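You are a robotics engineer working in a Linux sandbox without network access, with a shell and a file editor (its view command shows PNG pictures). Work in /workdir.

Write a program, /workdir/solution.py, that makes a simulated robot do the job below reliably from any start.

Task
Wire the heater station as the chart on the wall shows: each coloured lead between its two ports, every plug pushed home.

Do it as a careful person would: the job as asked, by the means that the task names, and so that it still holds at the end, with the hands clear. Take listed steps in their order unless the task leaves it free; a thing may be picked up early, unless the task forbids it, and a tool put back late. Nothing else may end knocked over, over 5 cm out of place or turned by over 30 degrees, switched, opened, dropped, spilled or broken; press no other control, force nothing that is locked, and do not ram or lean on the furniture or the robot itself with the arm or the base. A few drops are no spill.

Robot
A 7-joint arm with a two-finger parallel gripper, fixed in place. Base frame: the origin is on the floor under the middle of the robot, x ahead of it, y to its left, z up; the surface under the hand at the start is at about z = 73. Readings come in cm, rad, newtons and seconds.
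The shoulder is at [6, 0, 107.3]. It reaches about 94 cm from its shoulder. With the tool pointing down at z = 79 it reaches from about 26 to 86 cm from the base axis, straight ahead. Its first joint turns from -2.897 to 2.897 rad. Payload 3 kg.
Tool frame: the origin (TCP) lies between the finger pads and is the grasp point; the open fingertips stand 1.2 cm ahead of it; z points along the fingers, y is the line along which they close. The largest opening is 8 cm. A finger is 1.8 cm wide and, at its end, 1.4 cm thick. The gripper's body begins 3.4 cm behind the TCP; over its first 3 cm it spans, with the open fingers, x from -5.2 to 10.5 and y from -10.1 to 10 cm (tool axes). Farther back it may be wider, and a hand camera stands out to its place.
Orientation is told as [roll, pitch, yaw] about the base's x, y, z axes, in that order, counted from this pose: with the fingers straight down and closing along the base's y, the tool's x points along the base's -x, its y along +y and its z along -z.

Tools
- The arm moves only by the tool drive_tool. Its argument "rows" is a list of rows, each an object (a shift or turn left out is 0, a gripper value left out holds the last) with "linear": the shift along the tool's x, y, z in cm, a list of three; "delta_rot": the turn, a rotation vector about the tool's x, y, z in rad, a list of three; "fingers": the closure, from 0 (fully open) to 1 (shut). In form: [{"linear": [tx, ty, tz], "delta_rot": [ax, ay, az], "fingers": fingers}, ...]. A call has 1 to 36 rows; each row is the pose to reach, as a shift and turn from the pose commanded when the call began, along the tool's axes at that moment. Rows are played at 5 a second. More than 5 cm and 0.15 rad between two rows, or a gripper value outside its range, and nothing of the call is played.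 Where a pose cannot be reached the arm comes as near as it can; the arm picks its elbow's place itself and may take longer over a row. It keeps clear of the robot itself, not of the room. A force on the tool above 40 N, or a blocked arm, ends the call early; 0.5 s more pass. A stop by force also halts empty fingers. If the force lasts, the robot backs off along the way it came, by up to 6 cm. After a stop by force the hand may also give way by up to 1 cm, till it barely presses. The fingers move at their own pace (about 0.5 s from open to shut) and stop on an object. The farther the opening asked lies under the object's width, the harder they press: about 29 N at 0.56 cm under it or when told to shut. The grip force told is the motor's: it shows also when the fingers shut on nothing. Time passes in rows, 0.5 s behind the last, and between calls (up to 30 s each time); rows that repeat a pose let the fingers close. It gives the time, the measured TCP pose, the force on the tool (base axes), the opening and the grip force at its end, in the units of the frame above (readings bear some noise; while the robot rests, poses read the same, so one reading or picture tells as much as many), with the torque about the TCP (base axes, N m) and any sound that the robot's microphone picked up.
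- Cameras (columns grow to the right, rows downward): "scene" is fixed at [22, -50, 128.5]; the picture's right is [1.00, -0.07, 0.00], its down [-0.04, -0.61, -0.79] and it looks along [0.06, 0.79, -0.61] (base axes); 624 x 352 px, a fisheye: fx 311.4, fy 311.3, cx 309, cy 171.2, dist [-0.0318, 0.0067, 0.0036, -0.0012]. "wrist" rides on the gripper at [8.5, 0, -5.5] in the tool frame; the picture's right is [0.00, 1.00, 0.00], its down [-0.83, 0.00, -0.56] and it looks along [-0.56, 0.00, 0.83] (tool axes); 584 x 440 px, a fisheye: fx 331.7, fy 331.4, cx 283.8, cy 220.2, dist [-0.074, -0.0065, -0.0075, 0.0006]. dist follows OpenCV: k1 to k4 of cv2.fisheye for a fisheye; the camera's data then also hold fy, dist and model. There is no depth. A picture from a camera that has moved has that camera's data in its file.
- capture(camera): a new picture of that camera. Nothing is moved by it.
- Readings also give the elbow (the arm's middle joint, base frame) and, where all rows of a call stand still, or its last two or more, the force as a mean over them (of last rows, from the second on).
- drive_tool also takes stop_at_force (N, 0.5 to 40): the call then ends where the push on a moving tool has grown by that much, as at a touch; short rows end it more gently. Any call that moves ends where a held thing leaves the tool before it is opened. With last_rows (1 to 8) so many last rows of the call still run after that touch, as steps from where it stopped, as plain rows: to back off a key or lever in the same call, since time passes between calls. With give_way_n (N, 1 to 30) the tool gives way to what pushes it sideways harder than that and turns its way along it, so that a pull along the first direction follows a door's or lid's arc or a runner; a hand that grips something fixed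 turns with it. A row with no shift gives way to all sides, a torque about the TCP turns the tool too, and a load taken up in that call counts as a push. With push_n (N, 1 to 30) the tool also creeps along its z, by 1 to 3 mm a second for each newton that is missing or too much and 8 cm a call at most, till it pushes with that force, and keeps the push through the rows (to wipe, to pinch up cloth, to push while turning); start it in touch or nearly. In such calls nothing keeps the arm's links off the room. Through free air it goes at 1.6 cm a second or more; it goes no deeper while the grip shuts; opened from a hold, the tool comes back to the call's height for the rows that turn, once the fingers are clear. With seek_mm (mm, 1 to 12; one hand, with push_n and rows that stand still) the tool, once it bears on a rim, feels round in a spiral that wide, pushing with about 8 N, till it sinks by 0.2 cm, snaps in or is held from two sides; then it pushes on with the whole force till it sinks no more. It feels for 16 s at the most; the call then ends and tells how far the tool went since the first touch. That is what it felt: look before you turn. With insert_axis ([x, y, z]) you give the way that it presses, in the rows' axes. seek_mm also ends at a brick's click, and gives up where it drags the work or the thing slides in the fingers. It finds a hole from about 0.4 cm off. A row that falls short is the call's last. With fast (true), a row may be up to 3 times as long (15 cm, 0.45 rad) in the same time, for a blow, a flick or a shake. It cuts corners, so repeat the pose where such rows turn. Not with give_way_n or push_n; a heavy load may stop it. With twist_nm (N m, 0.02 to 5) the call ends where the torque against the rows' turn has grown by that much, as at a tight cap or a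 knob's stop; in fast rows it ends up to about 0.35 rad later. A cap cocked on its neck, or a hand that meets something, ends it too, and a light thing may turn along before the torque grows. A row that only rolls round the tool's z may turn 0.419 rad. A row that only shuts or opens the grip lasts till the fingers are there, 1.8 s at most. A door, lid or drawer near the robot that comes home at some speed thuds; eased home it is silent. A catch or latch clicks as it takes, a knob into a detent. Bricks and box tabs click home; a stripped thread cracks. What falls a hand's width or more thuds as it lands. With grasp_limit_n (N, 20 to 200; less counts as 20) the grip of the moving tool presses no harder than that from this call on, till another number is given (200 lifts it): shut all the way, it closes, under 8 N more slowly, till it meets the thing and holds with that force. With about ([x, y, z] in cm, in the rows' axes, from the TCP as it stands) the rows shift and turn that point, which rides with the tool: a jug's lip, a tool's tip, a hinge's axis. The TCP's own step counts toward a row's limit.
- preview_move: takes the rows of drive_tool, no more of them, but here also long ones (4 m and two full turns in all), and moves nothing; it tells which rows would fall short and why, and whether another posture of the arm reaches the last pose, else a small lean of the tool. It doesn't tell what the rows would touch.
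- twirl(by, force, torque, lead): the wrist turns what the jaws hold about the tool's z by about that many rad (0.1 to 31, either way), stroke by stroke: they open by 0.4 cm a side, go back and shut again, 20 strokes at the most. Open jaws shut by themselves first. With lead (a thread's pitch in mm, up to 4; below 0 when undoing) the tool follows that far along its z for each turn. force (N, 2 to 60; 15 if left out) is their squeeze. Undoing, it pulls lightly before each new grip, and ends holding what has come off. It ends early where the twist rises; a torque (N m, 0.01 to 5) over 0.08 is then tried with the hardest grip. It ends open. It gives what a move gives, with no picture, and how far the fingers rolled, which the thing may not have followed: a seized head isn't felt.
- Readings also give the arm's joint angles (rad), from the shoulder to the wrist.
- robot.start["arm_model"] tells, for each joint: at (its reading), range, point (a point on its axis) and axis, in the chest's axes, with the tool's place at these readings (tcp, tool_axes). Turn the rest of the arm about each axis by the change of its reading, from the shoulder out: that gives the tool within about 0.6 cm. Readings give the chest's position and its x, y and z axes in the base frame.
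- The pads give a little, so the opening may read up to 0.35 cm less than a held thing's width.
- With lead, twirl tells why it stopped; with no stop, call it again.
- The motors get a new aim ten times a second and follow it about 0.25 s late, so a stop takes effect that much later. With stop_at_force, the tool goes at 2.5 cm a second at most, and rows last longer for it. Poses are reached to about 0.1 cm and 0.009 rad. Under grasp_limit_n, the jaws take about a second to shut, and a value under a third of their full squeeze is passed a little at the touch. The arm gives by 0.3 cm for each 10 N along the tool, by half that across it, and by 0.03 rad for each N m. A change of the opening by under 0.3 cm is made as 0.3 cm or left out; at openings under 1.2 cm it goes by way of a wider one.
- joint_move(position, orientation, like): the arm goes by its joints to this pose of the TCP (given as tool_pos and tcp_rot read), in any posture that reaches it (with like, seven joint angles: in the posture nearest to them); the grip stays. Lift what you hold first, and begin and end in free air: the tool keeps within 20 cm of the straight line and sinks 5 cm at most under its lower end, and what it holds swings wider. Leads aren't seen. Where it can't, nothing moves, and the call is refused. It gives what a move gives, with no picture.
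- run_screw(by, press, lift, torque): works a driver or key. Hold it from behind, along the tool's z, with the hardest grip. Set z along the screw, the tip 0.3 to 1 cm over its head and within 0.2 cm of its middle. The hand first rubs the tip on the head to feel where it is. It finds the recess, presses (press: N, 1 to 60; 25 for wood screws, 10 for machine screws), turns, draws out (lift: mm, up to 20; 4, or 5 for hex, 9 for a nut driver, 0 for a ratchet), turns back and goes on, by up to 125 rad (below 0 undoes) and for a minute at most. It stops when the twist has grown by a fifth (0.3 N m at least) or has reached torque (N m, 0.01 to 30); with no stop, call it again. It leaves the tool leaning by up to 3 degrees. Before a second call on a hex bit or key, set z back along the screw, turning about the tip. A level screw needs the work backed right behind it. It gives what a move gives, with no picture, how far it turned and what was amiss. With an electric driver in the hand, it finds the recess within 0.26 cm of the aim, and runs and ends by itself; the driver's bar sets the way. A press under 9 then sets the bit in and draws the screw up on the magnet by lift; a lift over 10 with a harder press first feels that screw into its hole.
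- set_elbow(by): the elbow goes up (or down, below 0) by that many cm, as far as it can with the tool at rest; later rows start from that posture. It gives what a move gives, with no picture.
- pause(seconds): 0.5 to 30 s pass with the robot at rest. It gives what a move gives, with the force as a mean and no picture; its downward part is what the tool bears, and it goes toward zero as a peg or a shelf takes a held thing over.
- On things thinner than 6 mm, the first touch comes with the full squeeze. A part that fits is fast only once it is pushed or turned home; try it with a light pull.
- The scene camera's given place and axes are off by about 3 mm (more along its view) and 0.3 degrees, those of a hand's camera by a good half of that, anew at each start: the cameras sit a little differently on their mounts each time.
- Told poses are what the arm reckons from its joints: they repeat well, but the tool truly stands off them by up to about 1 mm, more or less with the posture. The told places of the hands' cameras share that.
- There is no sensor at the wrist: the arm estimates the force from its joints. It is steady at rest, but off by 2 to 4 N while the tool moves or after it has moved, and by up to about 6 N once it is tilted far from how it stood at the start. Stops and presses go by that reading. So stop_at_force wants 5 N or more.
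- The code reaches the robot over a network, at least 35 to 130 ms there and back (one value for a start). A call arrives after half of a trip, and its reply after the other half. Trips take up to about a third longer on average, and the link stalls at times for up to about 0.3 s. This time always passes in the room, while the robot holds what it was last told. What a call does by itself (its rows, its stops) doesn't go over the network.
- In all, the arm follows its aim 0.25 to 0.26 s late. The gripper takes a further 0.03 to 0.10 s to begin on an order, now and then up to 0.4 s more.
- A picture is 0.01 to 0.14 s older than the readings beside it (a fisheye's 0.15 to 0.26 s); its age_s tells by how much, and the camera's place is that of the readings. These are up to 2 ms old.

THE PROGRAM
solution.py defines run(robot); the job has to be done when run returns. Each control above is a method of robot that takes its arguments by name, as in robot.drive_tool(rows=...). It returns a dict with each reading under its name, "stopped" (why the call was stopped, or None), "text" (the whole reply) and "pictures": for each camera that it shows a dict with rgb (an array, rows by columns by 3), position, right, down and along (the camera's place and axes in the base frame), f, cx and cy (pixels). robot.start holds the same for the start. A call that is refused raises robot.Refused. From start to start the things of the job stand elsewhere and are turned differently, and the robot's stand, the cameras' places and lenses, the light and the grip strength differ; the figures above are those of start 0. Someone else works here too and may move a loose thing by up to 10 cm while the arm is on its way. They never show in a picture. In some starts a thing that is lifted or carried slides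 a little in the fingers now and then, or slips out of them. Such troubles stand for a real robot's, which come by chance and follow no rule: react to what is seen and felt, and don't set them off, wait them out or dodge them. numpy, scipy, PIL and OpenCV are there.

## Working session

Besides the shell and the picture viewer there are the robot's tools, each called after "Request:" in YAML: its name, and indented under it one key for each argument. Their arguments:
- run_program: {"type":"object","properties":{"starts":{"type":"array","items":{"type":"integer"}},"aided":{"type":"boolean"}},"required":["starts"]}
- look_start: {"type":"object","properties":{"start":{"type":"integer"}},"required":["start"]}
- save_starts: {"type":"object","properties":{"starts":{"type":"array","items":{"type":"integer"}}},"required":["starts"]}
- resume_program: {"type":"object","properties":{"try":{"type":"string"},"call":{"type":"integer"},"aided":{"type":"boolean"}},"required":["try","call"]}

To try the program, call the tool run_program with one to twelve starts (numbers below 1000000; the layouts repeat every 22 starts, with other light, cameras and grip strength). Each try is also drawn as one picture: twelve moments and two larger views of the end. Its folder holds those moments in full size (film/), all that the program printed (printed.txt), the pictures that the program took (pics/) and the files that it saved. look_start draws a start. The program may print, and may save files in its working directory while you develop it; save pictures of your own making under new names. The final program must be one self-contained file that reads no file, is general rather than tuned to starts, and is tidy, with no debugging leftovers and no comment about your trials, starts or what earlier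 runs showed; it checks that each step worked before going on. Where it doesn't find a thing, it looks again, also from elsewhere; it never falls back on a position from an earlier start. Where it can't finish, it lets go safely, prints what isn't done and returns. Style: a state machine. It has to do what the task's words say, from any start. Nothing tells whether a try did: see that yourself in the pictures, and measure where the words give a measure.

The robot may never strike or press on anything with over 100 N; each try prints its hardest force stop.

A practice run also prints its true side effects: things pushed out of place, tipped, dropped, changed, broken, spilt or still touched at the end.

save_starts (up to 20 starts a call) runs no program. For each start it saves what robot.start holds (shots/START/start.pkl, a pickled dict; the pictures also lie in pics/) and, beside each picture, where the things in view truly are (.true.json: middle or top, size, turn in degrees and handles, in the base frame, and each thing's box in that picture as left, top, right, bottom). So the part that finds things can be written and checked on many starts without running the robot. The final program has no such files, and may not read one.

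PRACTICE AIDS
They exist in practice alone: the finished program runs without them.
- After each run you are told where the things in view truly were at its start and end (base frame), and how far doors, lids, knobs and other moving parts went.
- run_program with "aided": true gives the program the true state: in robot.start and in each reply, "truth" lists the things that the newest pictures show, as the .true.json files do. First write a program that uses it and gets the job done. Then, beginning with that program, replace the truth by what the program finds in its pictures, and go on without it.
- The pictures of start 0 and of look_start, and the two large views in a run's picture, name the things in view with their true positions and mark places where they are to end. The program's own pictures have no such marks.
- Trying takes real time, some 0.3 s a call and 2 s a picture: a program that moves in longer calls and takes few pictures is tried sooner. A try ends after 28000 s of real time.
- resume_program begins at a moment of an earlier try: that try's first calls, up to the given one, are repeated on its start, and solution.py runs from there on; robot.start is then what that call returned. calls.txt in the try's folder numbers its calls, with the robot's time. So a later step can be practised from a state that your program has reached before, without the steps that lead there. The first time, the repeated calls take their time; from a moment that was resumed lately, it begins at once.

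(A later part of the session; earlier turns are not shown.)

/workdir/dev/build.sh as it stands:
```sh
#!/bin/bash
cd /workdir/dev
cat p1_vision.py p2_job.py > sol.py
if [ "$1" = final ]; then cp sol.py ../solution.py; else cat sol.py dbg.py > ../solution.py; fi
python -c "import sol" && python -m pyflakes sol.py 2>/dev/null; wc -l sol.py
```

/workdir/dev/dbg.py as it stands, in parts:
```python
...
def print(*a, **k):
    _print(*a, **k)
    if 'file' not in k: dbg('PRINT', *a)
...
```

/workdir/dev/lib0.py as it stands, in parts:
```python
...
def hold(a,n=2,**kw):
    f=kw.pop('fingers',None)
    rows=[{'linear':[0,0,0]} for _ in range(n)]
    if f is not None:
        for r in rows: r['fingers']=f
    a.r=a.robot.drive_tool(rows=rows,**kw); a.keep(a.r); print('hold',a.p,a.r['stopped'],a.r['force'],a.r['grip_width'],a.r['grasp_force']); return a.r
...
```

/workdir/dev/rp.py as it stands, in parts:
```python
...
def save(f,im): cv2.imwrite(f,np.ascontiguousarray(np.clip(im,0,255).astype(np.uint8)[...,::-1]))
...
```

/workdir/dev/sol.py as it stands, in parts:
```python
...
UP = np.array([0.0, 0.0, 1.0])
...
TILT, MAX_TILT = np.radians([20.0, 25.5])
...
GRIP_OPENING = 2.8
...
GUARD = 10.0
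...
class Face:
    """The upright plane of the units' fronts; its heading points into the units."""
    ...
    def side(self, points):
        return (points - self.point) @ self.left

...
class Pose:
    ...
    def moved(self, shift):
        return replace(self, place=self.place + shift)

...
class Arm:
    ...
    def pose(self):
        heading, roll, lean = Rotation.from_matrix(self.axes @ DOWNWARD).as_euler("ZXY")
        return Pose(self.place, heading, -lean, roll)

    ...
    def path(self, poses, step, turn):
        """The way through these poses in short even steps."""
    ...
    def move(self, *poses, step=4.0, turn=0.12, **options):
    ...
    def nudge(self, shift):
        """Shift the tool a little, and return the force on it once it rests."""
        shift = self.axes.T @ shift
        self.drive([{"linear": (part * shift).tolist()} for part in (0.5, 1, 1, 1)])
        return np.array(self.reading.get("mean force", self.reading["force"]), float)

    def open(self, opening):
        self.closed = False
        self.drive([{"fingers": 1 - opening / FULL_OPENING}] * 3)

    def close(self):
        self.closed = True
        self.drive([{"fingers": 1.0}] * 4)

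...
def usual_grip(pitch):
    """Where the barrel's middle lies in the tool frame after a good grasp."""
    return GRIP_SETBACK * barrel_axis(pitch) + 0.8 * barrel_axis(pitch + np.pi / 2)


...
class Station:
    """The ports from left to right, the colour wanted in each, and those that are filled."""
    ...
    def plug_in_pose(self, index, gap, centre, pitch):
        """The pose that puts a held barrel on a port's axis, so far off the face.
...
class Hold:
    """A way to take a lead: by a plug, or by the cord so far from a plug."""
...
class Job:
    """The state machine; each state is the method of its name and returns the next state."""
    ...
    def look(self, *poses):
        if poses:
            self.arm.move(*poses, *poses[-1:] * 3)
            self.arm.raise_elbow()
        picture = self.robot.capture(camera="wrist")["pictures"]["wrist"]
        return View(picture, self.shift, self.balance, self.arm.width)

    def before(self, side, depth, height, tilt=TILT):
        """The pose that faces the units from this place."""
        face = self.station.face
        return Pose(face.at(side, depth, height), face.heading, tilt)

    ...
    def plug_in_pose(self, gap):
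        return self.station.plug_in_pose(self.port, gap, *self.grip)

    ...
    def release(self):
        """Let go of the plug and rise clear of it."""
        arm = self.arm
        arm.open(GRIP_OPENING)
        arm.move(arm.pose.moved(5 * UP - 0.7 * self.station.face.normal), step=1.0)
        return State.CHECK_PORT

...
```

Request:
run_program:
  starts: [1103,1126,1149,1172,1195,1218,1241,1265,1288,1317,1341,1352]

```text
start 1103: the program ran to its end; ended at 1406 s after 805 calls; force stops 0; side effects: none; picture: runs/023_start1103/film.png
truly, at the start (base frame, cm): red lead middle [71.4, -19.0, 73.3]; red plug middle [73.5, -5.4, 73.8], turned -28.0 degrees; red plug middle [78.0, -6.9, 73.8], turned -53.0 degrees; yellow lead middle [57.3, -37.9, 73.3]; yellow plug middle [55.3, -27.6, 73.6], turned -65.0 degrees; yellow plug middle [60.1, -27.7, 73.6], turned -155.0 degrees; blue lead middle [74.6, 22.7, 73.3]; blue plug middle [69.5, 10.1, 73.8], turned 177.0 degrees; blue plug middle [74.1, 8.7, 73.8], turned -21.0 degrees; green lead middle [66.8, 45.5, 73.3]; green plug middle [65.5, 35.0, 73.6], turned -132.0 degrees; green plug middle [70.3, 35.5, 73.6], turned -139.0 degrees; white lead middle [50.9, 3.0, 73.3]; white plug middle [57.0, -11.6, 73.7], turned -130.0 degrees; white plug middle [61.1, -9.1, 73.7], turned 24.0 degrees
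truly, at the end (base frame, cm): red lead middle [71.5, 19.6, 74.9]; red plug middle [79.3, 28.9, 77.2], turned -90.0 degrees; red plug middle [79.3, 6.6, 77.2], turned -89.0 degrees; yellow lead middle [75.2, 19.2, 75.0]; yellow plug middle [78.5, 11.8, 77.2], turned 92.0 degrees; yellow plug middle [78.5, 22.9, 77.2], turned -93.0 degrees; blue lead middle [67.2, -14.6, 75.0]; blue plug middle [79.3, -3.8, 77.2], turned -94.0 degrees; blue plug middle [79.3, -26.1, 77.2], turned 93.0 degrees; green lead middle [69.8, -14.7, 75.2]; green plug middle [78.5, -9.0, 77.2], turned 89.0 degrees; green plug middle [78.5, -20.1, 77.2], turned -78.0 degrees; white lead middle [66.7, -17.9, 74.6]; white plug middle [78.3, -37.1, 77.2], turned -86.0 degrees; white plug middle [78.2, 1.4, 77.1], turned 29.0 degrees
truly, parts that move: brown mailer left inner wall turns from 90 (shut) to 0 (open) degrees: 0 at the start, 0 to 0 on the way, 0 at the end
The chart shows, from left to right: red, yellow, yellow, red, white, blue, green, green, blue, white
All leads are wired as the chart shows.

start 1126: the program ran to its end; ended at 1594 s after 918 calls; force stops 0; side effects: none; picture: runs/023_start1126/film.png
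truly, at the start (base frame, cm): red lead middle [72.8, -28.7, 73.3]; red plug middle [69.8, -15.3, 73.8], turned -7.0 degrees; red plug middle [74.6, -15.0, 73.8], turned -32.0 degrees; yellow lead middle [59.3, -43.4, 73.3]; yellow plug middle [52.5, -35.3, 73.6], turned -35.0 degrees; yellow plug middle [56.7, -33.1, 73.6], turned -125.0 degrees; blue lead middle [63.8, 15.5, 73.3]; blue plug middle [66.0, 1.9, 73.8], turned -108.0 degrees; blue plug middle [70.5, 3.4, 73.8], turned -143.0 degrees; green lead middle [60.8, 19.6, 73.6]; green plug middle [52.5, 14.0, 73.6], turned 154.0 degrees; green plug middle [56.5, 9.1, 73.7], turned -11.0 degrees; white lead middle [56.7, -0.3, 73.3]; white plug middle [50.3, -15.1, 73.7], turned -165.0 degrees; white plug middle [55.0, -14.8, 73.7], turned -1.0 degrees
truly, at the end (base frame, cm): red lead middle [72.7, 8.1, 75.9]; red plug middle [79.3, -3.4, 77.2], turned -90.0 degrees; red plug middle [79.3, 18.9, 77.2], turned -90.0 degrees; yellow lead middle [75.0, 8.4, 74.9]; yellow plug middle [78.5, 1.8, 77.2], turned 93.0 degrees; yellow plug middle [78.5, 12.9, 77.2], turned 88.0 degrees; blue lead middle [69.8, -23.9, 75.1]; blue plug middle [79.3, -36.1, 77.2], turned -89.0 degrees; blue plug middle [79.3, -13.8, 77.2], turned 91.0 degrees; green lead middle [68.9, -24.3, 74.9]; green plug middle [78.5, -30.1, 77.2], turned -90.0 degrees; green plug middle [78.5, -19.0, 77.2], turned 89.0 degrees; white lead middle [66.9, -27.5, 74.5]; white plug middle [78.3, -47.0, 77.3], turned -104.0 degrees; white plug middle [78.3, -8.6, 77.2], turned -95.0 degrees
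truly, parts that move: brown mailer left inner wall turns from 90 (shut) to 0 (open) degrees: 0 at the start, 0 to 0 on the way, 0 at the end
The chart shows, from left to right: red, yellow, yellow, red, white, blue, green, green, blue, white
All leads are wired as the chart shows.

start 1149: the program ran to its end; ended at 1382 s after 775 calls; force stops 0; side effects: none; picture: runs/023_start1149/film.png
truly, at the start (base frame, cm): red lead middle [69.5, -30.8, 73.3]; red plug middle [68.4, -16.9, 73.8], turned -16.0 degrees; red plug middle [73.0, -17.9, 73.8], turned -95.0 degrees; yellow lead middle [67.9, -45.9, 73.3]; yellow plug middle [64.8, -35.8, 73.6], turned -69.0 degrees; yellow plug middle [69.6, -35.4, 73.6], turned -148.0 degrees; blue lead middle [70.7, 7.7, 73.4]; blue plug middle [70.5, -5.6, 73.8], turned -170.0 degrees; blue plug middle [74.8, -5.8, 73.8], turned -169.0 degrees; green lead middle [52.0, 21.8, 73.3]; green plug middle [54.9, 11.6, 73.6], turned -108.0 degrees; green plug middle [59.1, 14.0, 73.6], turned -116.0 degrees; white lead middle [60.8, 1.8, 73.4]; white plug middle [49.9, -9.8, 73.7], turned -36.0 degrees; white plug middle [53.9, -12.3, 73.7], turned -36.0 degrees
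truly, at the end (base frame, cm): red lead middle [67.5, 13.7, 75.1]; red plug middle [79.3, 1.6, 77.2], turned -93.0 degrees; red plug middle [79.3, 23.9, 77.2], turned -89.0 degrees; yellow lead middle [68.8, 12.2, 75.1]; yellow plug middle [78.5, 17.9, 77.2], turned -102.0 degrees; yellow plug middle [78.5, 6.8, 77.2], turned -127.0 degrees; blue lead middle [67.3, -20.1, 74.6]; blue plug middle [79.3, -31.1, 77.2], turned 82.0 degrees; blue plug middle [79.2, -8.8, 77.2], turned 54.0 degrees; green lead middle [68.8, -19.7, 75.1]; green plug middle [78.5, -25.1, 77.2], turned -89.0 degrees; green plug middle [78.5, -14.0, 77.2], turned -84.0 degrees; white lead middle [66.8, -23.1, 74.5]; white plug middle [78.3, -42.1, 77.2], turned -89.0 degrees; white plug middle [78.3, -3.6, 77.2], turned -89.0 degrees
truly, parts that move: brown mailer left inner wall turns from 90 (shut) to 0 (open) degrees: 0 at the start, 0 to 0 on the way, 0 at the end; brown mailer left wall top turns from 90 (shut) to 0 (open) degrees: 0 at the start, 0 to 0 on the way, 0 at the end; brown mailer left outer wall turns from 90 (shut) to 0 (open) degrees: 0 at the start, 0 to 0 on the way, 0 at the end; brown mailer left back ear turns from 90 (shut) to 0 (open) degrees: 0 at the start, 0 to 0 on the way, 0 at the end
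The chart shows, from left to right: red, yellow, yellow, red, white, blue, green, green, blue, white
All leads are wired as the chart shows.

start 1172: the program ran to its end; ended at 1464 s after 851 calls; force stops 0; side effects: none; picture: runs/023_start1172/film.png
truly, at the start (base frame, cm): red lead middle [63.8, -27.0, 73.3]; red plug middle [68.4, -14.0, 73.8], turned -38.0 degrees; red plug middle [72.6, -16.4, 73.8], turned -64.0 degrees; yellow lead middle [53.5, -27.6, 73.3]; yellow plug middle [47.4, -18.9, 73.6], turned -41.0 degrees; yellow plug middle [51.9, -17.1, 73.6], turned -130.0 degrees; blue lead middle [75.8, 16.5, 73.3]; blue plug middle [70.5, 4.0, 73.8], turned 177.0 degrees; blue plug middle [75.0, 2.6, 73.8], turned -23.0 degrees; green lead middle [59.8, 36.7, 73.3]; green plug middle [55.0, 27.3, 73.6], turned -151.0 degrees; green plug middle [59.7, 26.1, 73.6], turned -159.0 degrees; white lead middle [57.3, 6.0, 73.3]; white plug middle [53.0, -9.2, 73.7], turned -169.0 degrees; white plug middle [57.8, -9.8, 73.7], turned -15.0 degrees
truly, at the end (base frame, cm): red lead middle [67.5, 18.4, 75.2]; red plug middle [79.3, 6.6, 77.2], turned -90.0 degrees; red plug middle [79.3, 28.9, 77.2], turned -90.0 degrees; yellow lead middle [68.8, 17.2, 75.2]; yellow plug middle [78.5, 22.9, 77.2], turned 90.0 degrees; yellow plug middle [78.5, 11.8, 77.2], turned 91.0 degrees; blue lead middle [71.8, -13.0, 76.3]; blue plug middle [79.3, -26.1, 77.2], turned -90.0 degrees; blue plug middle [79.3, -3.8, 77.2], turned -90.0 degrees; green lead middle [75.3, -12.6, 75.1]; green plug middle [78.5, -9.0, 77.2], turned -90.0 degrees; green plug middle [78.5, -20.1, 77.2], turned 89.0 degrees; white lead middle [69.1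, -17.6, 74.4]; white plug middle [78.3, 1.4, 77.2], turned -92.0 degrees; white plug middle [78.3, -37.1, 77.2], turned -90.0 degrees
truly, parts that move: brown mailer left inner wall turns from 90 (shut) to 0 (open) degrees: 0 at the start, 0 to 0 on the way, 0 at the end; brown mailer left back ear turns from 90 (shut) to 0 (open) degrees: 0 at the start, 0 to 0 on the way, 0 at the end; brown mailer left wall top turns from 90 (shut) to 0 (open) degrees: 0 at the start, 0 to 0 on the way, 0 at the end; brown mailer left front ear turns from 90 (shut) to 0 (open) degrees: -0 at the start, -0 to -0 on the way, -0 at the end
The chart shows, from left to right: red, yellow, yellow, red, white, blue, green, green, blue, white
The blue lead is not as it was seen from above.
All leads are wired as the chart shows.

start 1195: the program ran to its end; ended at 1411 s after 805 calls; force stops 0; side effects: none; picture: runs/023_start1195/film.png
truly, at the start (base frame, cm): red lead middle [77.4, -33.9, 73.3]; red plug middle [72.6, -22.6, 73.8], turned 30.0 degrees; red plug middle [76.5, -19.9, 73.8], turned -128.0 degrees; yellow lead middle [49.8, -32.9, 73.3]; yellow plug middle [51.2, -22.5, 73.6], turned -84.0 degrees; yellow plug middle [55.7, -24.2, 73.6], turned -174.0 degrees; blue lead middle [68.4, 6.2, 73.4]; blue plug middle [67.6, -7.5, 73.8], turned -174.0 degrees; blue plug middle [72.4, -7.0, 73.8], turned -172.0 degrees; green lead middle [66.7, 36.5, 73.3]; green plug middle [60.0, 28.3, 73.6], turned -164.0 degrees; green plug middle [64.2, 26.2, 73.6], turned -172.0 degrees; white lead middle [62.8, 7.0, 73.4]; white plug middle [50.7, -3.3, 73.7], turned -40.0 degrees; white plug middle [54.6, -6.3, 73.7], turned -37.0 degrees
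truly, at the end (base frame, cm): red lead middle [68.0, 15.3, 75.2]; red plug middle [79.3, 6.6, 77.2], turned -91.0 degrees; red plug middle [79.3, 28.9, 77.2], turned 92.0 degrees; yellow lead middle [74.9, 18.1, 75.1]; yellow plug middle [78.5, 11.8, 77.2], turned 91.0 degrees; yellow plug middle [78.5, 22.9, 77.2], turned -89.0 degrees; blue lead middle [67.3, -15.2, 74.7]; blue plug middle [79.3, -26.1, 77.2], turned -90.0 degrees; blue plug middle [79.3, -3.8, 77.2], turned 87.0 degrees; green lead middle [68.8, -14.8, 75.0]; green plug middle [78.5, -20.1, 77.2], turned -84.0 degrees; green plug middle [78.5, -9.0, 77.2], turned -89.0 degrees; white lead middle [66.8, -18.1, 74.6]; white plug middle [78.3, -37.1, 77.2], turned -82.0 degrees; white plug middle [78.3, 1.4, 77.2], turned -95.0 degrees
truly, parts that move: brown mailer left inner wall turns from 90 (shut) to 0 (open) degrees: 0 at the start, 0 to 0 on the way, 0 at the end; brown mailer left wall top turns from 90 (shut) to 0 (open) degrees: 0 at the start, 0 to 0 on the way, 0 at the end; brown mailer left outer wall turns from 90 (shut) to 0 (open) degrees: 0 at the start, 0 to 0 on the way, 0 at the end; brown mailer left back ear turns from 90 (shut) to 0 (open) degrees: 0 at the start, 0 to 0 on the way, 0 at the end
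The chart shows, from left to right: red, yellow, yellow, red, white, blue, green, green, blue, white
All leads are wired as the chart shows.

start 1218: the program ran to its end; ended at 1479 s after 833 calls; force stops 0; side effects: none; picture: runs/023_start1218/film.png
truly, at the start (base frame, cm): red lead middle [73.2, -31.6, 73.3]; red plug middle [67.9, -18.9, 73.8], turned 3.0 degrees; red plug middle [72.5, -17.8, 73.8], turned -21.0 degrees; yellow lead middle [61.6, -35.6, 73.3]; yellow plug middle [58.9, -25.3, 73.6], turned -61.0 degrees; yellow plug middle [63.7, -25.2, 73.6], turned -151.0 degrees; blue lead middle [74.7, 27.0, 73.3]; blue plug middle [69.2, 14.4, 73.8], turned -163.0 degrees; blue plug middle [73.9, 13.3, 73.8], turned -30.0 degrees; green lead middle [65.1, 37.4, 73.3]; green plug middle [60.1, 28.0, 73.6], turned -153.0 degrees; green plug middle [64.8, 26.8, 73.6], turned -160.0 degrees; white lead middle [51.6, 14.0, 73.3]; white plug middle [49.4, -1.7, 73.7], turned -161.0 degrees; white plug middle [54.2, -1.6, 73.7], turned -7.0 degrees
truly, at the end (base frame, cm): red lead middle [67.4, 18.5, 75.2]; red plug middle [79.3, 6.6, 77.2], turned -90.0 degrees; red plug middle [79.3, 28.9, 77.2], turned -88.0 degrees; yellow lead middle [68.8, 17.2, 75.1]; yellow plug middle [78.5, 22.9, 77.2], turned 89.0 degrees; yellow plug middle [78.5, 11.8, 77.2], turned -98.0 degrees; blue lead middle [72.5, -14.0, 74.5]; blue plug middle [79.3, -3.8, 77.2], turned -89.0 degrees; blue plug middle [79.3, -26.1, 77.2], turned 88.0 degrees; green lead middle [75.2, -12.6, 74.9]; green plug middle [78.5, -9.0, 77.2], turned 89.0 degrees; green plug middle [78.5, -20.1, 77.2], turned 89.0 degrees; white lead middle [68.6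, -17.8, 74.4]; white plug middle [78.3, 1.4, 77.2], turned -94.0 degrees; white plug middle [78.3, -37.1, 77.2], turned -87.0 degrees
truly, parts that move: brown mailer left inner wall turns from 90 (shut) to 0 (open) degrees: 0 at the start, 0 to 0 on the way, 0 at the end
The chart shows, from left to right: red, yellow, yellow, red, white, blue, green, green, blue, white
All leads are wired as the chart shows.

start 1241: the program ran to its end; ended at 1606 s after 952 calls; force stops 0; side effects: none; picture: runs/023_start1241/film.png
truly, at the start (base frame, cm): red lead middle [70.9, -27.2, 73.3]; red plug middle [72.4, -13.5, 73.8], turned -26.0 degrees; red plug middle [77.0, -14.8, 73.8], turned -50.0 degrees; yellow lead middle [56.7, -48.1, 73.3]; yellow plug middle [60.5, -38.2, 73.6], turned -96.0 degrees; yellow plug middle [64.5, -40.9, 73.6], turned 173.0 degrees; blue lead middle [67.0, 14.2, 73.3]; blue plug middle [69.2, 0.6, 73.8], turned -130.0 degrees; blue plug middle [73.7, 2.2, 73.8], turned 2.0 degrees; green lead middle [45.5, 24.2, 73.3]; green plug middle [50.1, 14.6, 73.6], turned -99.0 degrees; green plug middle [53.8, 17.6, 73.6], turned -107.0 degrees; white lead middle [45.0, 3.5, 73.3]; white plug middle [47.4, -12.1, 73.7], turned -144.0 degrees; white plug middle [51.9, -10.6, 73.7], turned 10.0 degrees
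truly, at the end (base frame, cm): red lead middle [67.3, 12.9, 75.5]; red plug middle [79.3, 1.6, 77.2], turned -94.0 degrees; red plug middle [79.3, 23.9, 77.2], turned -89.0 degrees; yellow lead middle [75.3, 14.0, 75.7]; yellow plug middle [78.5, 6.8, 77.2], turned 92.0 degrees; yellow plug middle [78.5, 17.9, 77.2], turned 90.0 degrees; blue lead middle [67.4, -20.1, 74.5]; blue plug middle [79.3, -31.1, 77.2], turned -90.0 degrees; blue plug middle [79.3, -8.8, 77.2], turned 82.0 degrees; green lead middle [75.2, -18.5, 75.6]; green plug middle [78.5, -14.0, 77.2], turned -89.0 degrees; green plug middle [78.5, -25.1, 77.2], turned 86.0 degrees; white lead middle [67.9, -23.1, 74.7]; white plug middle [78.3, -3.6, 77.2], turned 97.0 degrees; white plug middle [78.3, -42.1, 77.2], turned -87.0 degrees
truly, parts that move: brown mailer left inner wall turns from 90 (shut) to 0 (open) degrees: 0 at the start, 0 to 0 on the way, 0 at the end
The chart shows, from left to right: red, yellow, yellow, red, white, blue, green, green, blue, white
The red lead is not as it was seen from above.
All leads are wired as the chart shows.

start 1265: the program ran to its end; ended at 1430 s after 797 calls; force stops 0; side effects: none; picture: runs/023_start1265/film.png
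truly, at the start (base frame, cm): red lead middle [70.3, -32.0, 73.3]; red plug middle [70.7, -18.1, 73.8], turned -37.0 degrees; red plug middle [74.7, -20.6, 73.8], turned -159.0 degrees; yellow lead middle [65.7, -41.0, 73.3]; yellow plug middle [59.2, -32.7, 73.6], turned -45.0 degrees; yellow plug middle [63.5, -30.6, 73.6], turned -125.0 degrees; blue lead middle [66.0, 13.5, 73.3]; blue plug middle [68.3, -0.4, 73.8], turned -133.0 degrees; blue plug middle [72.2, 2.3, 73.8], turned 29.0 degrees; green lead middle [59.9, 21.8, 73.3]; green plug middle [58.4, 11.3, 73.6], turned -116.0 degrees; green plug middle [63.1, 11.7, 73.6], turned -108.0 degrees; white lead middle [52.2, 0.0, 73.3]; white plug middle [58.5, -14.5, 73.7], turned -130.0 degrees; white plug middle [62.5, -11.9, 73.7], turned 25.0 degrees
truly, at the end (base frame, cm): red lead middle [71.7, 11.1, 75.4]; red plug middle [79.3, 1.6, 77.2], turned 91.0 degrees; red plug middle [79.3, 23.9, 77.2], turned 131.0 degrees; yellow lead middle [68.8, 12.1, 75.0]; yellow plug middle [78.5, 17.9, 77.2], turned 91.0 degrees; yellow plug middle [78.5, 6.8, 77.2], turned 95.0 degrees; blue lead middle [69.6, -18.8, 75.6]; blue plug middle [79.3, -31.1, 77.2], turned -89.0 degrees; blue plug middle [79.3, -8.8, 77.2], turned -90.0 degrees; green lead middle [71.4, -17.0, 75.9]; green plug middle [78.5, -14.0, 77.2], turned 90.0 degrees; green plug middle [78.5, -25.1, 77.2], turned 88.0 degrees; white lead middle [66.8, -23.0, 74.5]; white plug middle [78.3, -42.1, 77.2], turned -88.0 degrees; white plug middle [78.3, -3.6, 77.2], turned -81.0 degrees
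truly, parts that move: brown mailer left inner wall turns from 90 (shut) to 0 (open) degrees: 0 at the start, 0 to 0 on the way, 0 at the end; brown mailer left outer wall turns from 90 (shut) to 0 (open) degrees: 0 at the start, 0 to 0 on the way, 0 at the end; brown mailer left back ear turns from 90 (shut) to 0 (open) degrees: 0 at the start, 0 to 0 on the way, 0 at the end; brown mailer left wall top turns from 90 (shut) to 0 (open) degrees: 0 at the start, 0 to 0 on the way, 0 at the end; brown mailer left front ear turns from 90 (shut) to 0 (open) degrees: -0 at the start, -0 to -0 on the way, -0 at the end
The chart shows, from left to right: red, yellow, yellow, red, white, blue, green, green, blue, white
All leads are wired as the chart shows.

start 1288: the program ran to its end; ended at 1149 s after 699 calls; force stops 0; side effects: none; picture: runs/023_start1288/film.png
truly, at the start (base frame, cm): red lead middle [63.1, -20.8, 73.3]; red plug middle [66.3, -7.1, 73.8], turned -36.0 degrees; red plug middle [70.3, -9.7, 73.8], turned -92.0 degrees; yellow lead middle [60.3, -36.5, 73.3]; yellow plug middle [53.1, -28.8, 73.6], turned -39.0 degrees; yellow plug middle [57.2, -26.4, 73.6], turned -134.0 degrees; blue lead middle [69.8, 25.3, 73.3]; blue plug middle [65.5, 11.9, 73.8], turned -164.0 degrees; blue plug middle [70.2, 12.2, 73.8], turned -3.0 degrees; green lead middle [61.0, 39.8, 73.3]; green plug middle [63.2, 29.4, 73.6], turned -96.0 degrees; green plug middle [67.6, 31.5, 73.6], turned -39.0 degrees; white lead middle [49.6, -0.4, 73.3]; white plug middle [51.0, -16.1, 73.7], turned -148.0 degrees; white plug middle [55.6, -15.0, 73.7], turned 6.0 degrees
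truly, at the end (base frame, cm): red lead middle [67.4, 18.3, 75.0]; red plug middle [79.3, 6.6, 77.2], turned -96.0 degrees; red plug middle [79.3, 28.9, 77.2], turned -89.0 degrees; yellow lead middle [68.8, 17.2, 75.1]; yellow plug middle [78.5, 22.9, 77.2], turned 91.0 degrees; yellow plug middle [78.5, 11.8, 77.2], turned -97.0 degrees; blue lead middle [72.9, -12.7, 75.7]; blue plug middle [79.3, -26.1, 77.2], turned 84.0 degrees; blue plug middle [79.3, -3.8, 77.2], turned -163.0 degrees; green lead middle [68.8, -14.6, 75.0]; green plug middle [78.5, -20.1, 77.2], turned -83.0 degrees; green plug middle [78.5, -9.0, 77.2], turned -84.0 degrees; white lead middle [68.0, -18.0, 74.8]; white plug middle [78.3, 1.4, 77.2], turned -89.0 degrees; white plug middle [78.3, -37.1, 77.2], turned 120.0 degrees
truly, parts that move: brown mailer left inner wall turns from 90 (shut) to 0 (open) degrees: 0 at the start, 0 to 0 on the way, 0 at the end
The chart shows, from left to right: red, yellow, yellow, red, white, blue, green, green, blue, white
All leads are wired as the chart shows.

start 1317: the program ran to its end; ended at 1400 s after 794 calls; force stops 0; side effects: none; picture: runs/023_start1317/film.png
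truly, at the start (base frame, cm): red lead middle [72.1, -16.7, 73.4]; red plug middle [69.5, -4.3, 73.8], turned 13.0 degrees; red plug middle [74.0, -2.8, 73.8], turned -30.0 degrees; yellow lead middle [67.1, -28.0, 73.3]; yellow plug middle [64.4, -17.7, 73.6], turned -68.0 degrees; yellow plug middle [69.2, -17.6, 73.6], turned -129.0 degrees; blue lead middle [75.0, 23.5, 73.3]; blue plug middle [69.0, 11.2, 73.8], turned -165.0 degrees; blue plug middle [73.6, 9.8, 73.8], turned -33.0 degrees; green lead middle [62.0, 42.5, 73.3]; green plug middle [59.9, 32.1, 73.6], turned -136.0 degrees; green plug middle [64.7, 32.3, 73.6], turned -144.0 degrees; white lead middle [51.3, 14.2, 73.3]; white plug middle [47.9, -1.2, 73.7], turned -166.0 degrees; white plug middle [52.6, -1.6, 73.7], turned -11.0 degrees
truly, at the end (base frame, cm): red lead middle [69.9, 22.7, 77.1]; red plug middle [79.3, 11.6, 77.2], turned -90.0 degrees; red plug middle [79.3, 33.9, 77.2], turned -88.0 degrees; yellow lead middle [75.1, 24.2, 74.9]; yellow plug middle [78.5, 16.8, 77.2], turned 92.0 degrees; yellow plug middle [78.5, 27.9, 77.2], turned -88.0 degrees; blue lead middle [74.0, -6.2, 74.8]; blue plug middle [79.3, 1.2, 77.2], turned 88.0 degrees; blue plug middle [79.3, -21.1, 77.2], turned 88.0 degrees; green lead middle [75.4, -7.5, 75.2]; green plug middle [78.5, -4.0, 77.2], turned -89.0 degrees; green plug middle [78.5, -15.1, 77.2], turned 89.0 degrees; white lead middle [69.0, -12.6, 74.4]; white plug middle [78.3, 6.4, 77.2], turned -87.0 degrees; white plug middle [78.3, -32.1, 77.2], turned -90.0 degrees
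truly, parts that move: brown mailer left inner wall turns from 90 (shut) to 0 (open) degrees: 0 at the start, 0 to 0 on the way, 0 at the end
The chart shows, from left to right: red, yellow, yellow, red, white, blue, green, green, blue, white
The blue lead is not as it was seen from above.
All leads are wired as the chart shows.

start 1341: the program ran to its end; ended at 1319 s after 798 calls; force stops 0; side effects: none; picture: runs/023_start1341/film.png
truly, at the start (base frame, cm): red lead middle [64.6, -29.1, 73.3]; red plug middle [65.7, -15.3, 73.8], turned -24.0 degrees; red plug middle [70.3, -16.5, 73.8], turned -48.0 degrees; yellow lead middle [48.1, -41.8, 73.3]; yellow plug middle [46.0, -31.5, 73.6], turned -64.0 degrees; yellow plug middle [50.8, -31.6, 73.6], turned -154.0 degrees; blue lead middle [69.6, 14.3, 73.4]; blue plug middle [73.6, 0.7, 73.8], turned -158.0 degrees; blue plug middle [77.6, 3.6, 73.8], turned -153.0 degrees; green lead middle [61.6, 20.9, 73.4]; green plug middle [53.8, 13.6, 73.6], turned -33.0 degrees; green plug middle [58.0, 11.1, 73.6], turned -34.0 degrees; white lead middle [51.3, -2.1, 73.3]; white plug middle [50.2, -17.9, 73.7], turned -137.0 degrees; white plug middle [55.0, -17.5, 73.7], turned -9.0 degrees
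truly, at the end (base frame, cm): red lead middle [67.5, 8.4, 75.2]; red plug middle [79.3, -3.4, 77.2], turned -91.0 degrees; red plug middle [79.3, 18.9, 77.2], turned -90.0 degrees; yellow lead middle [75.1, 9.3, 74.9]; yellow plug middle [78.5, 1.8, 77.2], turned -91.0 degrees; yellow plug middle [78.5, 12.9, 77.2], turned -81.0 degrees; blue lead middle [68.3, -24.7, 74.7]; blue plug middle [79.3, -36.1, 77.2], turned -90.0 degrees; blue plug middle [79.3, -13.8, 77.2], turned -91.0 degrees; green lead middle [68.7, -24.6, 75.0]; green plug middle [78.5, -30.1, 77.2], turned -89.0 degrees; green plug middle [78.5, -19.0, 77.1], turned -34.0 degrees; white lead middle [66.8, -28.1, 74.5]; white plug middle [78.3, -47.1, 77.2], turned -90.0 degrees; white plug middle [78.3, -8.6, 77.2], turned 91.0 degrees
truly, parts that move: brown mailer left inner wall turns from 90 (shut) to 0 (open) degrees: 0 at the start, 0 to 0 on the way, 0 at the end
The chart shows, from left to right: red, yellow, yellow, red, white, blue, green, green, blue, white
All leads are wired as the chart shows.

start 1352: the program ran to its end; ended at 1435 s after 836 calls; force stops 0; side effects: none; picture: runs/023_start1352/film.png
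truly, at the start (base frame, cm): red lead middle [74.6, -13.7, 73.3]; red plug middle [68.0, -1.8, 73.8], turned 19.0 degrees; red plug middle [72.4, 0.1, 73.8], turned -15.0 degrees; yellow lead middle [40.5, -18.8, 73.3]; yellow plug middle [42.7, -8.4, 73.6], turned -87.0 degrees; yellow plug middle [47.0, -10.4, 73.6], turned -177.0 degrees; blue lead middle [74.7, 24.7, 73.3]; blue plug middle [66.9, 13.6, 73.8], turned 163.0 degrees; blue plug middle [71.0, 11.2, 73.8], turned -35.0 degrees; green lead middle [55.8, 41.0, 73.3]; green plug middle [56.2, 30.4, 73.6], turned -123.0 degrees; green plug middle [60.9, 31.7, 73.6], turned -130.0 degrees; white lead middle [63.9, 3.5, 73.3]; white plug middle [59.8, -10.0, 73.7], turned 157.0 degrees; white plug middle [63.8, -12.6, 73.7], turned -38.0 degrees
truly, at the end (base frame, cm): red lead middle [67.3, 23.0, 74.8]; red plug middle [79.3, 33.9, 77.2], turned -92.0 degrees; red plug middle [79.3, 11.6, 77.2], turned -91.0 degrees; yellow lead middle [75.1, 24.4, 74.9]; yellow plug middle [78.5, 16.8, 77.2], turned -91.0 degrees; yellow plug middle [78.5, 27.9, 77.2], turned -90.0 degrees; blue lead middle [67.6, -9.2, 74.9]; blue plug middle [79.3, 1.2, 77.2], turned 90.0 degrees; blue plug middle [79.3, -21.1, 77.2], turned 89.0 degrees; green lead middle [70.1, -7.1, 76.0]; green plug middle [78.5, -4.0, 77.2], turned 92.0 degrees; green plug middle [78.5, -15.1, 77.2], turned -90.0 degrees; white lead middle [66.5, -13.0, 75.0]; white plug middle [78.3, -32.1, 77.2], turned -92.0 degrees; white plug middle [78.3, 6.4, 77.2], turned 89.0 degrees
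truly, parts that move: brown mailer left inner wall turns from 90 (shut) to 0 (open) degrees: 0 at the start, 0 to 0 on the way, 0 at the end
The chart shows, from left to right: red, yellow, yellow, red, white, blue, green, green, blue, white
All leads are wired as the chart shows.
```

```bash
cd /workdir/runs; ls 023_start1103; head -5 023_start1103/calls.txt | cut -c1-300; tail -30 023_start1103/calls.txt | cut -c1-200; for d in 023_*; do echo $d $(grep -c -i snap $d/calls.txt) $(grep -c -i thud $d/calls.txt); done; ls 023_start1103/pics | tail -24
```

```text
calls.txt
film
film.png
pics
printed.txt
solution.py
1 1.1 s drive_tool
2 3.5 s drive_tool
3 3.6 s capture
4 5.6 s drive_tool
5 5.6 s capture
776 1374.0 s drive_tool
777 1375.4 s drive_tool
778 1376.8 s drive_tool
779 1378.5 s drive_tool
780 1380.3 s drive_tool
781 1381.7 s drive_tool
782 1381.8 s capture
783 1384.5 s drive_tool
784 1384.5 s capture
785 1386.2 s drive_tool
786 1386.3 s capture
787 1388.1 s drive_tool
788 1388.2 s capture
789 1389.9 s drive_tool
790 1389.9 s capture
791 1391.6 s drive_tool
792 1391.7 s capture
793 1393.4 s drive_tool
794 1393.4 s capture
795 1395.1 s drive_tool
796 1395.2 s capture
797 1397.0 s drive_tool
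798 1397.1 s capture
799 1398.8 s drive_tool
800 1398.8 s capture
801 1400.8 s drive_tool
802 1400.8 s capture
803 1402.1 s drive_tool
804 1402.9 s drive_tool
805 1405.7 s drive_tool
023_start1103 0 0
023_start1126 0 0
023_start1149 0 0
023_start1172 0 0
023_start1195 0 0
023_start1218 0 0
023_start1241 0 0
023_start1265 0 0
023_start1288 0 0
023_start1317 0 0
023_start1341 0 0
023_start1352 0 0
821_wrist.json
821_wrist.png
839_wrist.json
839_wrist.png
841_wrist.json
841_wrist.png
843_wrist.json
843_wrist.png
845_wrist.json
845_wrist.png
847_wrist.json
847_wrist.png
849_wrist.json
849_wrist.png
852_wrist.json
852_wrist.png
854_wrist.json
854_wrist.png
856_wrist.json
856_wrist.png
858_wrist.json
858_wrist.png
860_wrist.json
860_wrist.png
```

View /workdir/runs/023_start1103/film.png

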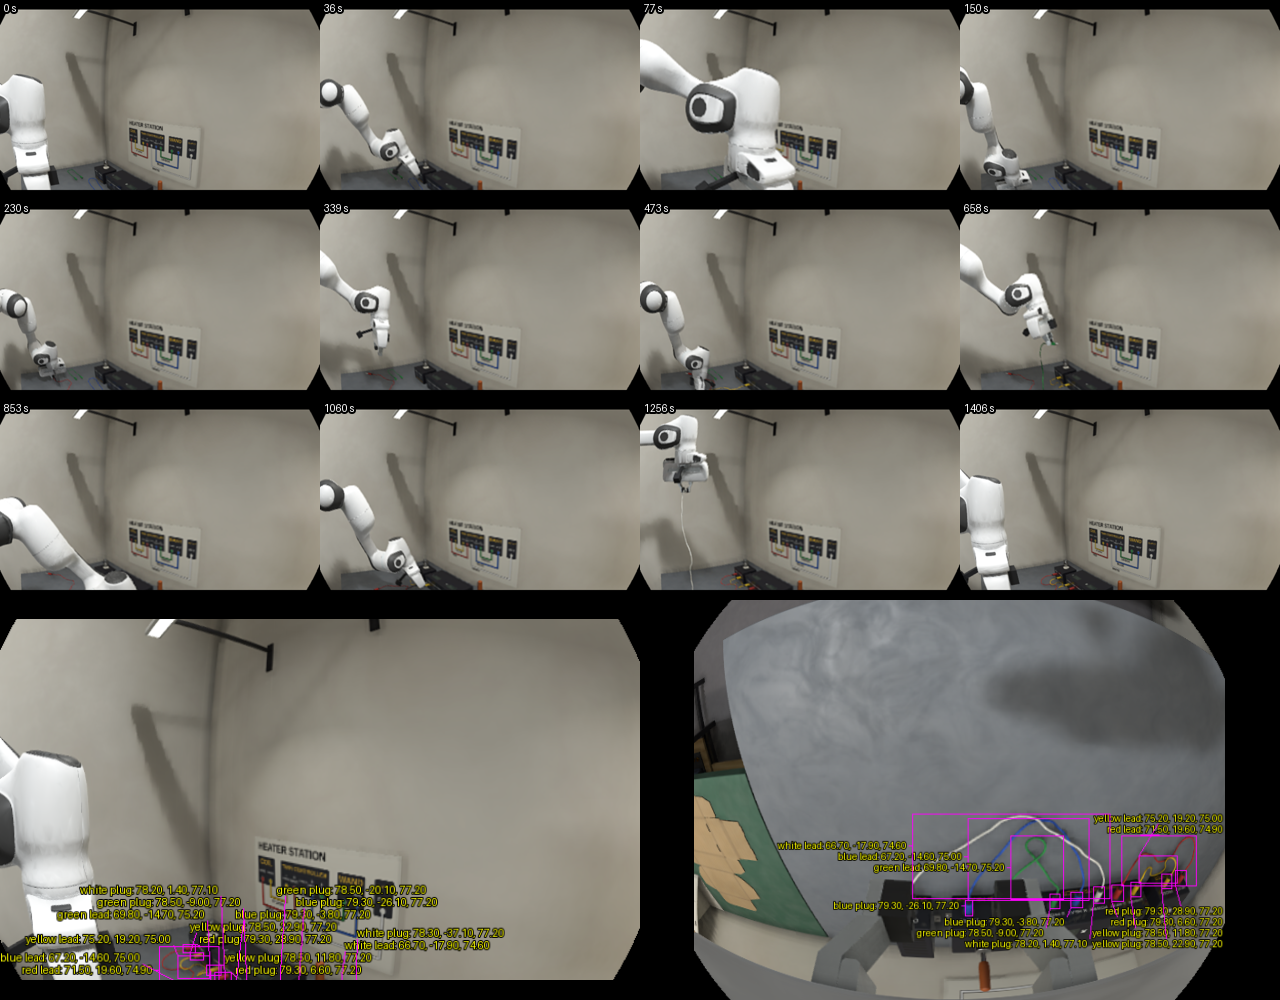

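```bash
cd /workdir/dev; cat > t20.py <<'E'
import sys,glob,json,numpy as np,cv2
sys.path.insert(0,'/workdir/dev')
from PIL import Image
import sol
def last_views(run,n=10):
    fs=sorted(glob.glob(f'/workdir/runs/{run}/pics/*_wrist.png'),key=lambda p:int(p.split('/')[-1].split('_')[0]))
    return fs[-n:]
rows=[]
for run,idx in [a.split(':') for a in sys.argv[1:]]:
    fs=last_views(run)
    tiles=[]
    for i in map(int,idx.split(',')):
        im=np.array(Image.open(fs[i]).convert('RGB'))
        t=cv2.resize(im[90:290,192:392],None,fx=2,fy=2,interpolation=cv2.INTER_CUBIC)
        cv2.putText(t,f'{run[9:]} port {i+1}',(5,20),0,0.6,(255,255,0),2)
        tiles.append(t)
    rows+=tiles
while len(rows)%3: rows.append(np.zeros_like(rows[0]))
Image.fromarray(np.vstack([np.hstack(rows[k:k+3]) for k in range(0,len(rows),3)])).save('a.png')
E
python t20.py 023_start1103:4,9 023_start1172:4 023_start1149:5,8 023_start1341:7,6 023_start1126:9 023_start1288:5
```

```text
(no output)
```

View /workdir/dev/a.png

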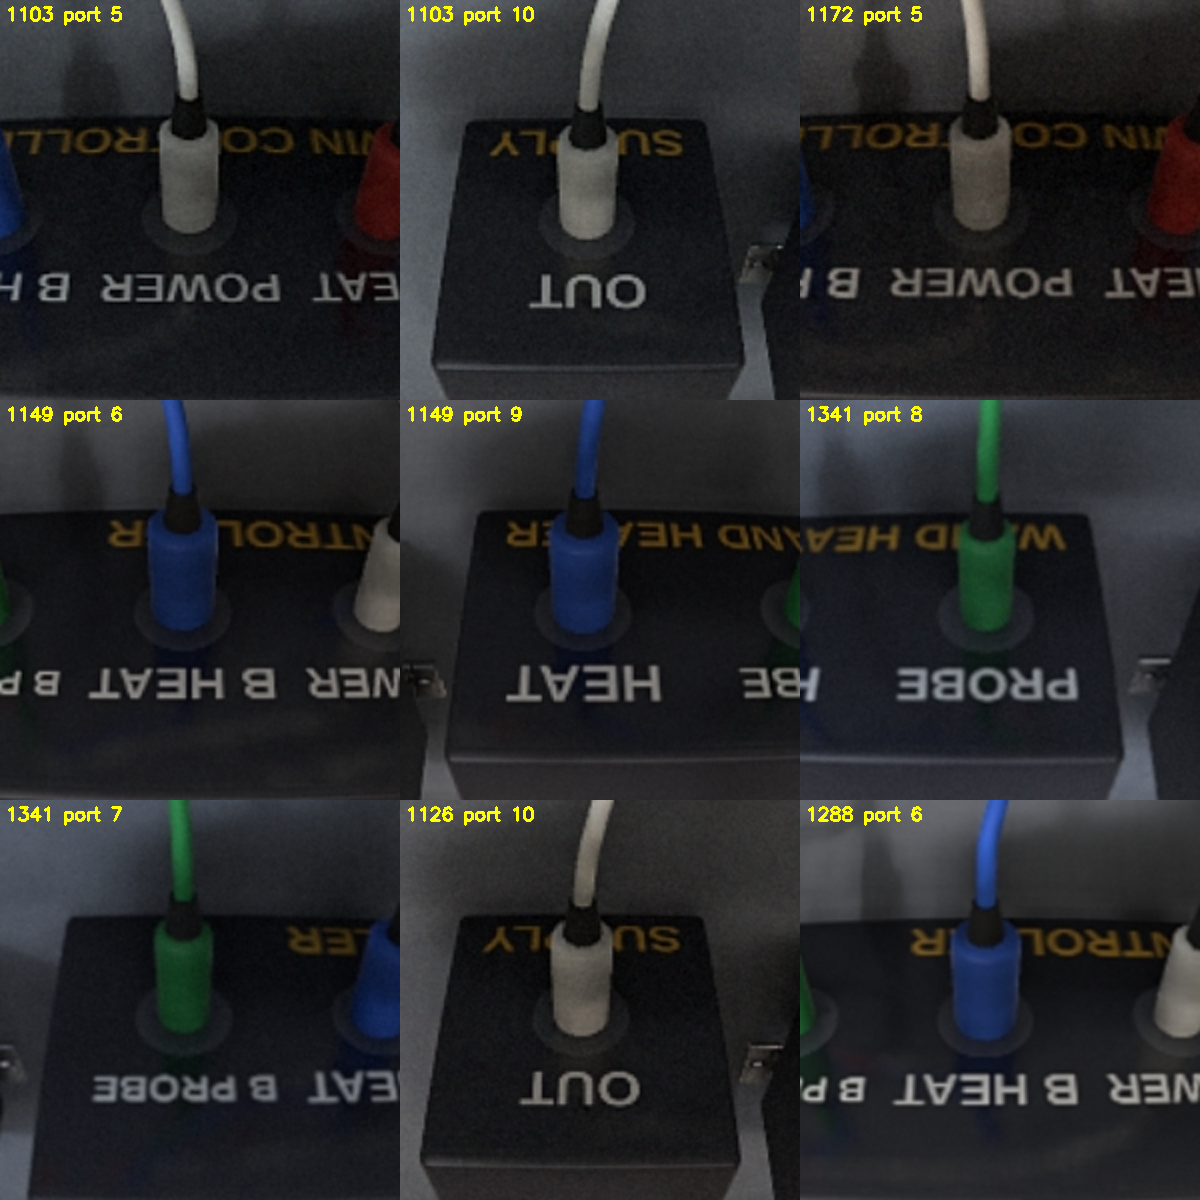

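```bash
cd /workdir/dev; cp ../solution.py final_023.py; cat sol.py > ../solution.py; cat >> ../solution.py <<'E'


def run(robot):
    np.set_printoptions(suppress=True, precision=3)
    job = Job(robot); arm = job.arm
    ys = [28.9, 22.9, 11.8, 6.6, 1.4, -3.8, -9.0, -20.1, -26.1, -37.1]
    st = job.station = Station(Face(np.array([79.8, -4.1, 73.0]), 0.0), [np.array([79.8, y, 77.2]) for y in ys],
                     tuple("red yellow yellow red white blue green green blue white".split()), set(range(10)))
    def truth(tag):
        r = robot.capture(camera="wrist")
        print(tag, [t for t in r.get("truth", []) if "white plug" in str(t)][:2])
    job.port = 4
    arm.move(job.before(st.face.side(st.ports[4]), 14, 25))
    arm.open(GRIP_OPENING)
    job.look(job.before(st.face.side(st.ports[4]), 3.5, 13)); truth("before")
    job.grip = usual_grip(TILT), TILT
    job.hold = Hold("white", job.plug_in_pose(0))
    arm.move(job.hold.pose.moved(5 * UP)); arm.move(job.hold.pose, step=0.4, stop_at_force=GUARD); arm.close()
    rest = arm.nudge(np.zeros(3)); print("rest", rest, arm.place, arm.width)
    for k in range(2):
        f = arm.nudge(np.array([-0.06, 0, 0])); print("pull", f - rest, arm.place, arm.reading.get("heard"))
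    truth("pulled")
    arm.nudge(np.array([0.12, 0, 0]))
    for k in range(8):
        f = arm.nudge(np.array([0.08, 0, 0])); print("push", f - rest, arm.place, arm.reading.get("heard"))
        if np.linalg.norm(f - rest) > 24: break
    truth("pushed")
    arm.nudge(np.array([-0.25, 0, 0]))
    job.release(); truth("after")
E
```

```text
(no output)
```

Request:
resume_program:
  try: "023_start1103"
  call: 805
  aided: true

```text
start 1103: the program ran to its end; ended at 1441 s after 28 calls; force stops 0; side effects: none; picture: runs/024_start1103/film.png
truly, at the start (base frame, cm): red lead middle [71.4, -19.0, 73.3]; red plug middle [73.5, -5.4, 73.8], turned -28.0 degrees; red plug middle [78.0, -6.9, 73.8], turned -53.0 degrees; yellow lead middle [57.3, -37.9, 73.3]; yellow plug middle [55.3, -27.6, 73.6], turned -65.0 degrees; yellow plug middle [60.1, -27.7, 73.6], turned -155.0 degrees; blue lead middle [74.6, 22.7, 73.3]; blue plug middle [69.5, 10.1, 73.8], turned 177.0 degrees; blue plug middle [74.1, 8.7, 73.8], turned -21.0 degrees; green lead middle [66.8, 45.5, 73.3]; green plug middle [65.5, 35.0, 73.6], turned -132.0 degrees; green plug middle [70.3, 35.5, 73.6], turned -139.0 degrees; white lead middle [50.9, 3.0, 73.3]; white plug middle [57.0, -11.6, 73.7], turned -130.0 degrees; white plug middle [61.1, -9.1, 73.7], turned 24.0 degrees
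truly, at the end (base frame, cm): red lead middle [71.5, 19.6, 74.9]; red plug middle [79.3, 28.9, 77.2], turned -90.0 degrees; red plug middle [79.3, 6.6, 77.2], turned -89.0 degrees; yellow lead middle [75.2, 19.2, 75.0]; yellow plug middle [78.5, 11.8, 77.2], turned 92.0 degrees; yellow plug middle [78.5, 22.9, 77.2], turned -93.0 degrees; blue lead middle [67.2, -14.6, 75.1]; blue plug middle [79.3, -3.8, 77.2], turned -94.0 degrees; blue plug middle [79.3, -26.1, 77.2], turned 93.0 degrees; green lead middle [69.8, -14.7, 75.2]; green plug middle [78.5, -9.0, 77.2], turned 89.0 degrees; green plug middle [78.5, -20.1, 77.2], turned -78.0 degrees; white lead middle [66.7, -17.9, 74.7]; white plug middle [78.3, -37.1, 77.2], turned -86.0 degrees; white plug middle [78.3, 1.4, 77.1], turned 25.0 degrees
truly, parts that move: brown mailer left inner wall turns from 90 (shut) to 0 (open) degrees: 0 at the start, 0 to 0 on the way, 0 at the end
before [{'name': 'white plug', 'centre': [78.3, -37.1, 77.2], 'size': [1.4, 1.4, 5.0], 'yaw': -86.0, 'tilt': 90, 'foot_top_z': [76.4, 78.0]}, {'name': 'white plug', 'centre': [78.2, 1.4, 77.1], 'size': [1.4, 1.4, 5.0], 'yaw': 29.0, 'tilt': 93, 'foot_top_z': [76.2, 77.9]}]
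rest [-1.17  0.53  0.49] [77.58  1.38 77.95] 1.28
pull [-0.03  0.01 -0.05] [77.58  1.38 77.95] None
pull [ 3.42  0.14 -0.13] [77.58  1.38 77.95] None
pulled [{'name': 'white plug', 'centre': [78.3, -37.1, 77.2], 'size': [1.4, 1.4, 5.0], 'yaw': -86.0, 'tilt': 90, 'foot_top_z': [76.4, 78.0]}, {'name': 'white plug', 'centre': [78.2, 1.4, 77.1], 'size': [1.4, 1.4, 5.0], 'yaw': 21.0, 'tilt': 93, 'foot_top_z': [76.2, 77.9]}]
push [-3.51 -0.63  0.82] [77.58  1.38 77.95] None
push [-5.84  0.16  1.37] [77.58  1.38 77.96] None
push [-8.14 -0.71  1.9 ] [77.59  1.39 77.96] None
push [-10.47   0.18   2.49] [77.59  1.38 77.96] None
push [-15.24   0.13   3.64] [77.6   1.38 77.96] None
push [-17.56  -0.65   4.24] [77.6   1.39 77.97] None
push [-19.7    0.26   4.72] [77.6   1.38 77.97] None
push [-21.97  -0.63   5.36] [77.61  1.39 77.97] None
pushed [{'name': 'white plug', 'centre': [78.3, -37.1, 77.2], 'size': [1.4, 1.4, 5.0], 'yaw': -86.0, 'tilt': 90, 'foot_top_z': [76.4, 78.0]}, {'name': 'white plug', 'centre': [78.3, 1.4, 77.1], 'size': [1.4, 1.4, 5.0], 'yaw': 24.0, 'tilt': 93, 'foot_top_z': [76.3, 77.9]}]
after [{'name': 'white plug', 'centre': [78.3, -37.1, 77.2], 'size': [1.4, 1.4, 5.0], 'yaw': -86.0, 'tilt': 90, 'foot_top_z': [76.4, 78.0]}, {'name': 'white plug', 'centre': [78.3, 1.4, 77.1], 'size': [1.4, 1.4, 5.0], 'yaw': 25.0, 'tilt': 93, 'foot_top_z': [76.3, 77.9]}]
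```

```bash
cd /workdir/dev; ./build.sh final; cmp final_023.py ../solution.py && cmp ../runs/023_start1103/solution.py ../solution.py && echo same; python -c "
print([(s,s%22) for s in (2200,2223,2246,2279,2302,2325,2348,2371,2394,2418,2425,2451)])"
```

```text
1655 sol.py
same
[(2200, 0), (2223, 1), (2246, 2), (2279, 13), (2302, 14), (2325, 15), (2348, 16), (2371, 17), (2394, 18), (2418, 20), (2425, 5), (2451, 9)]
```

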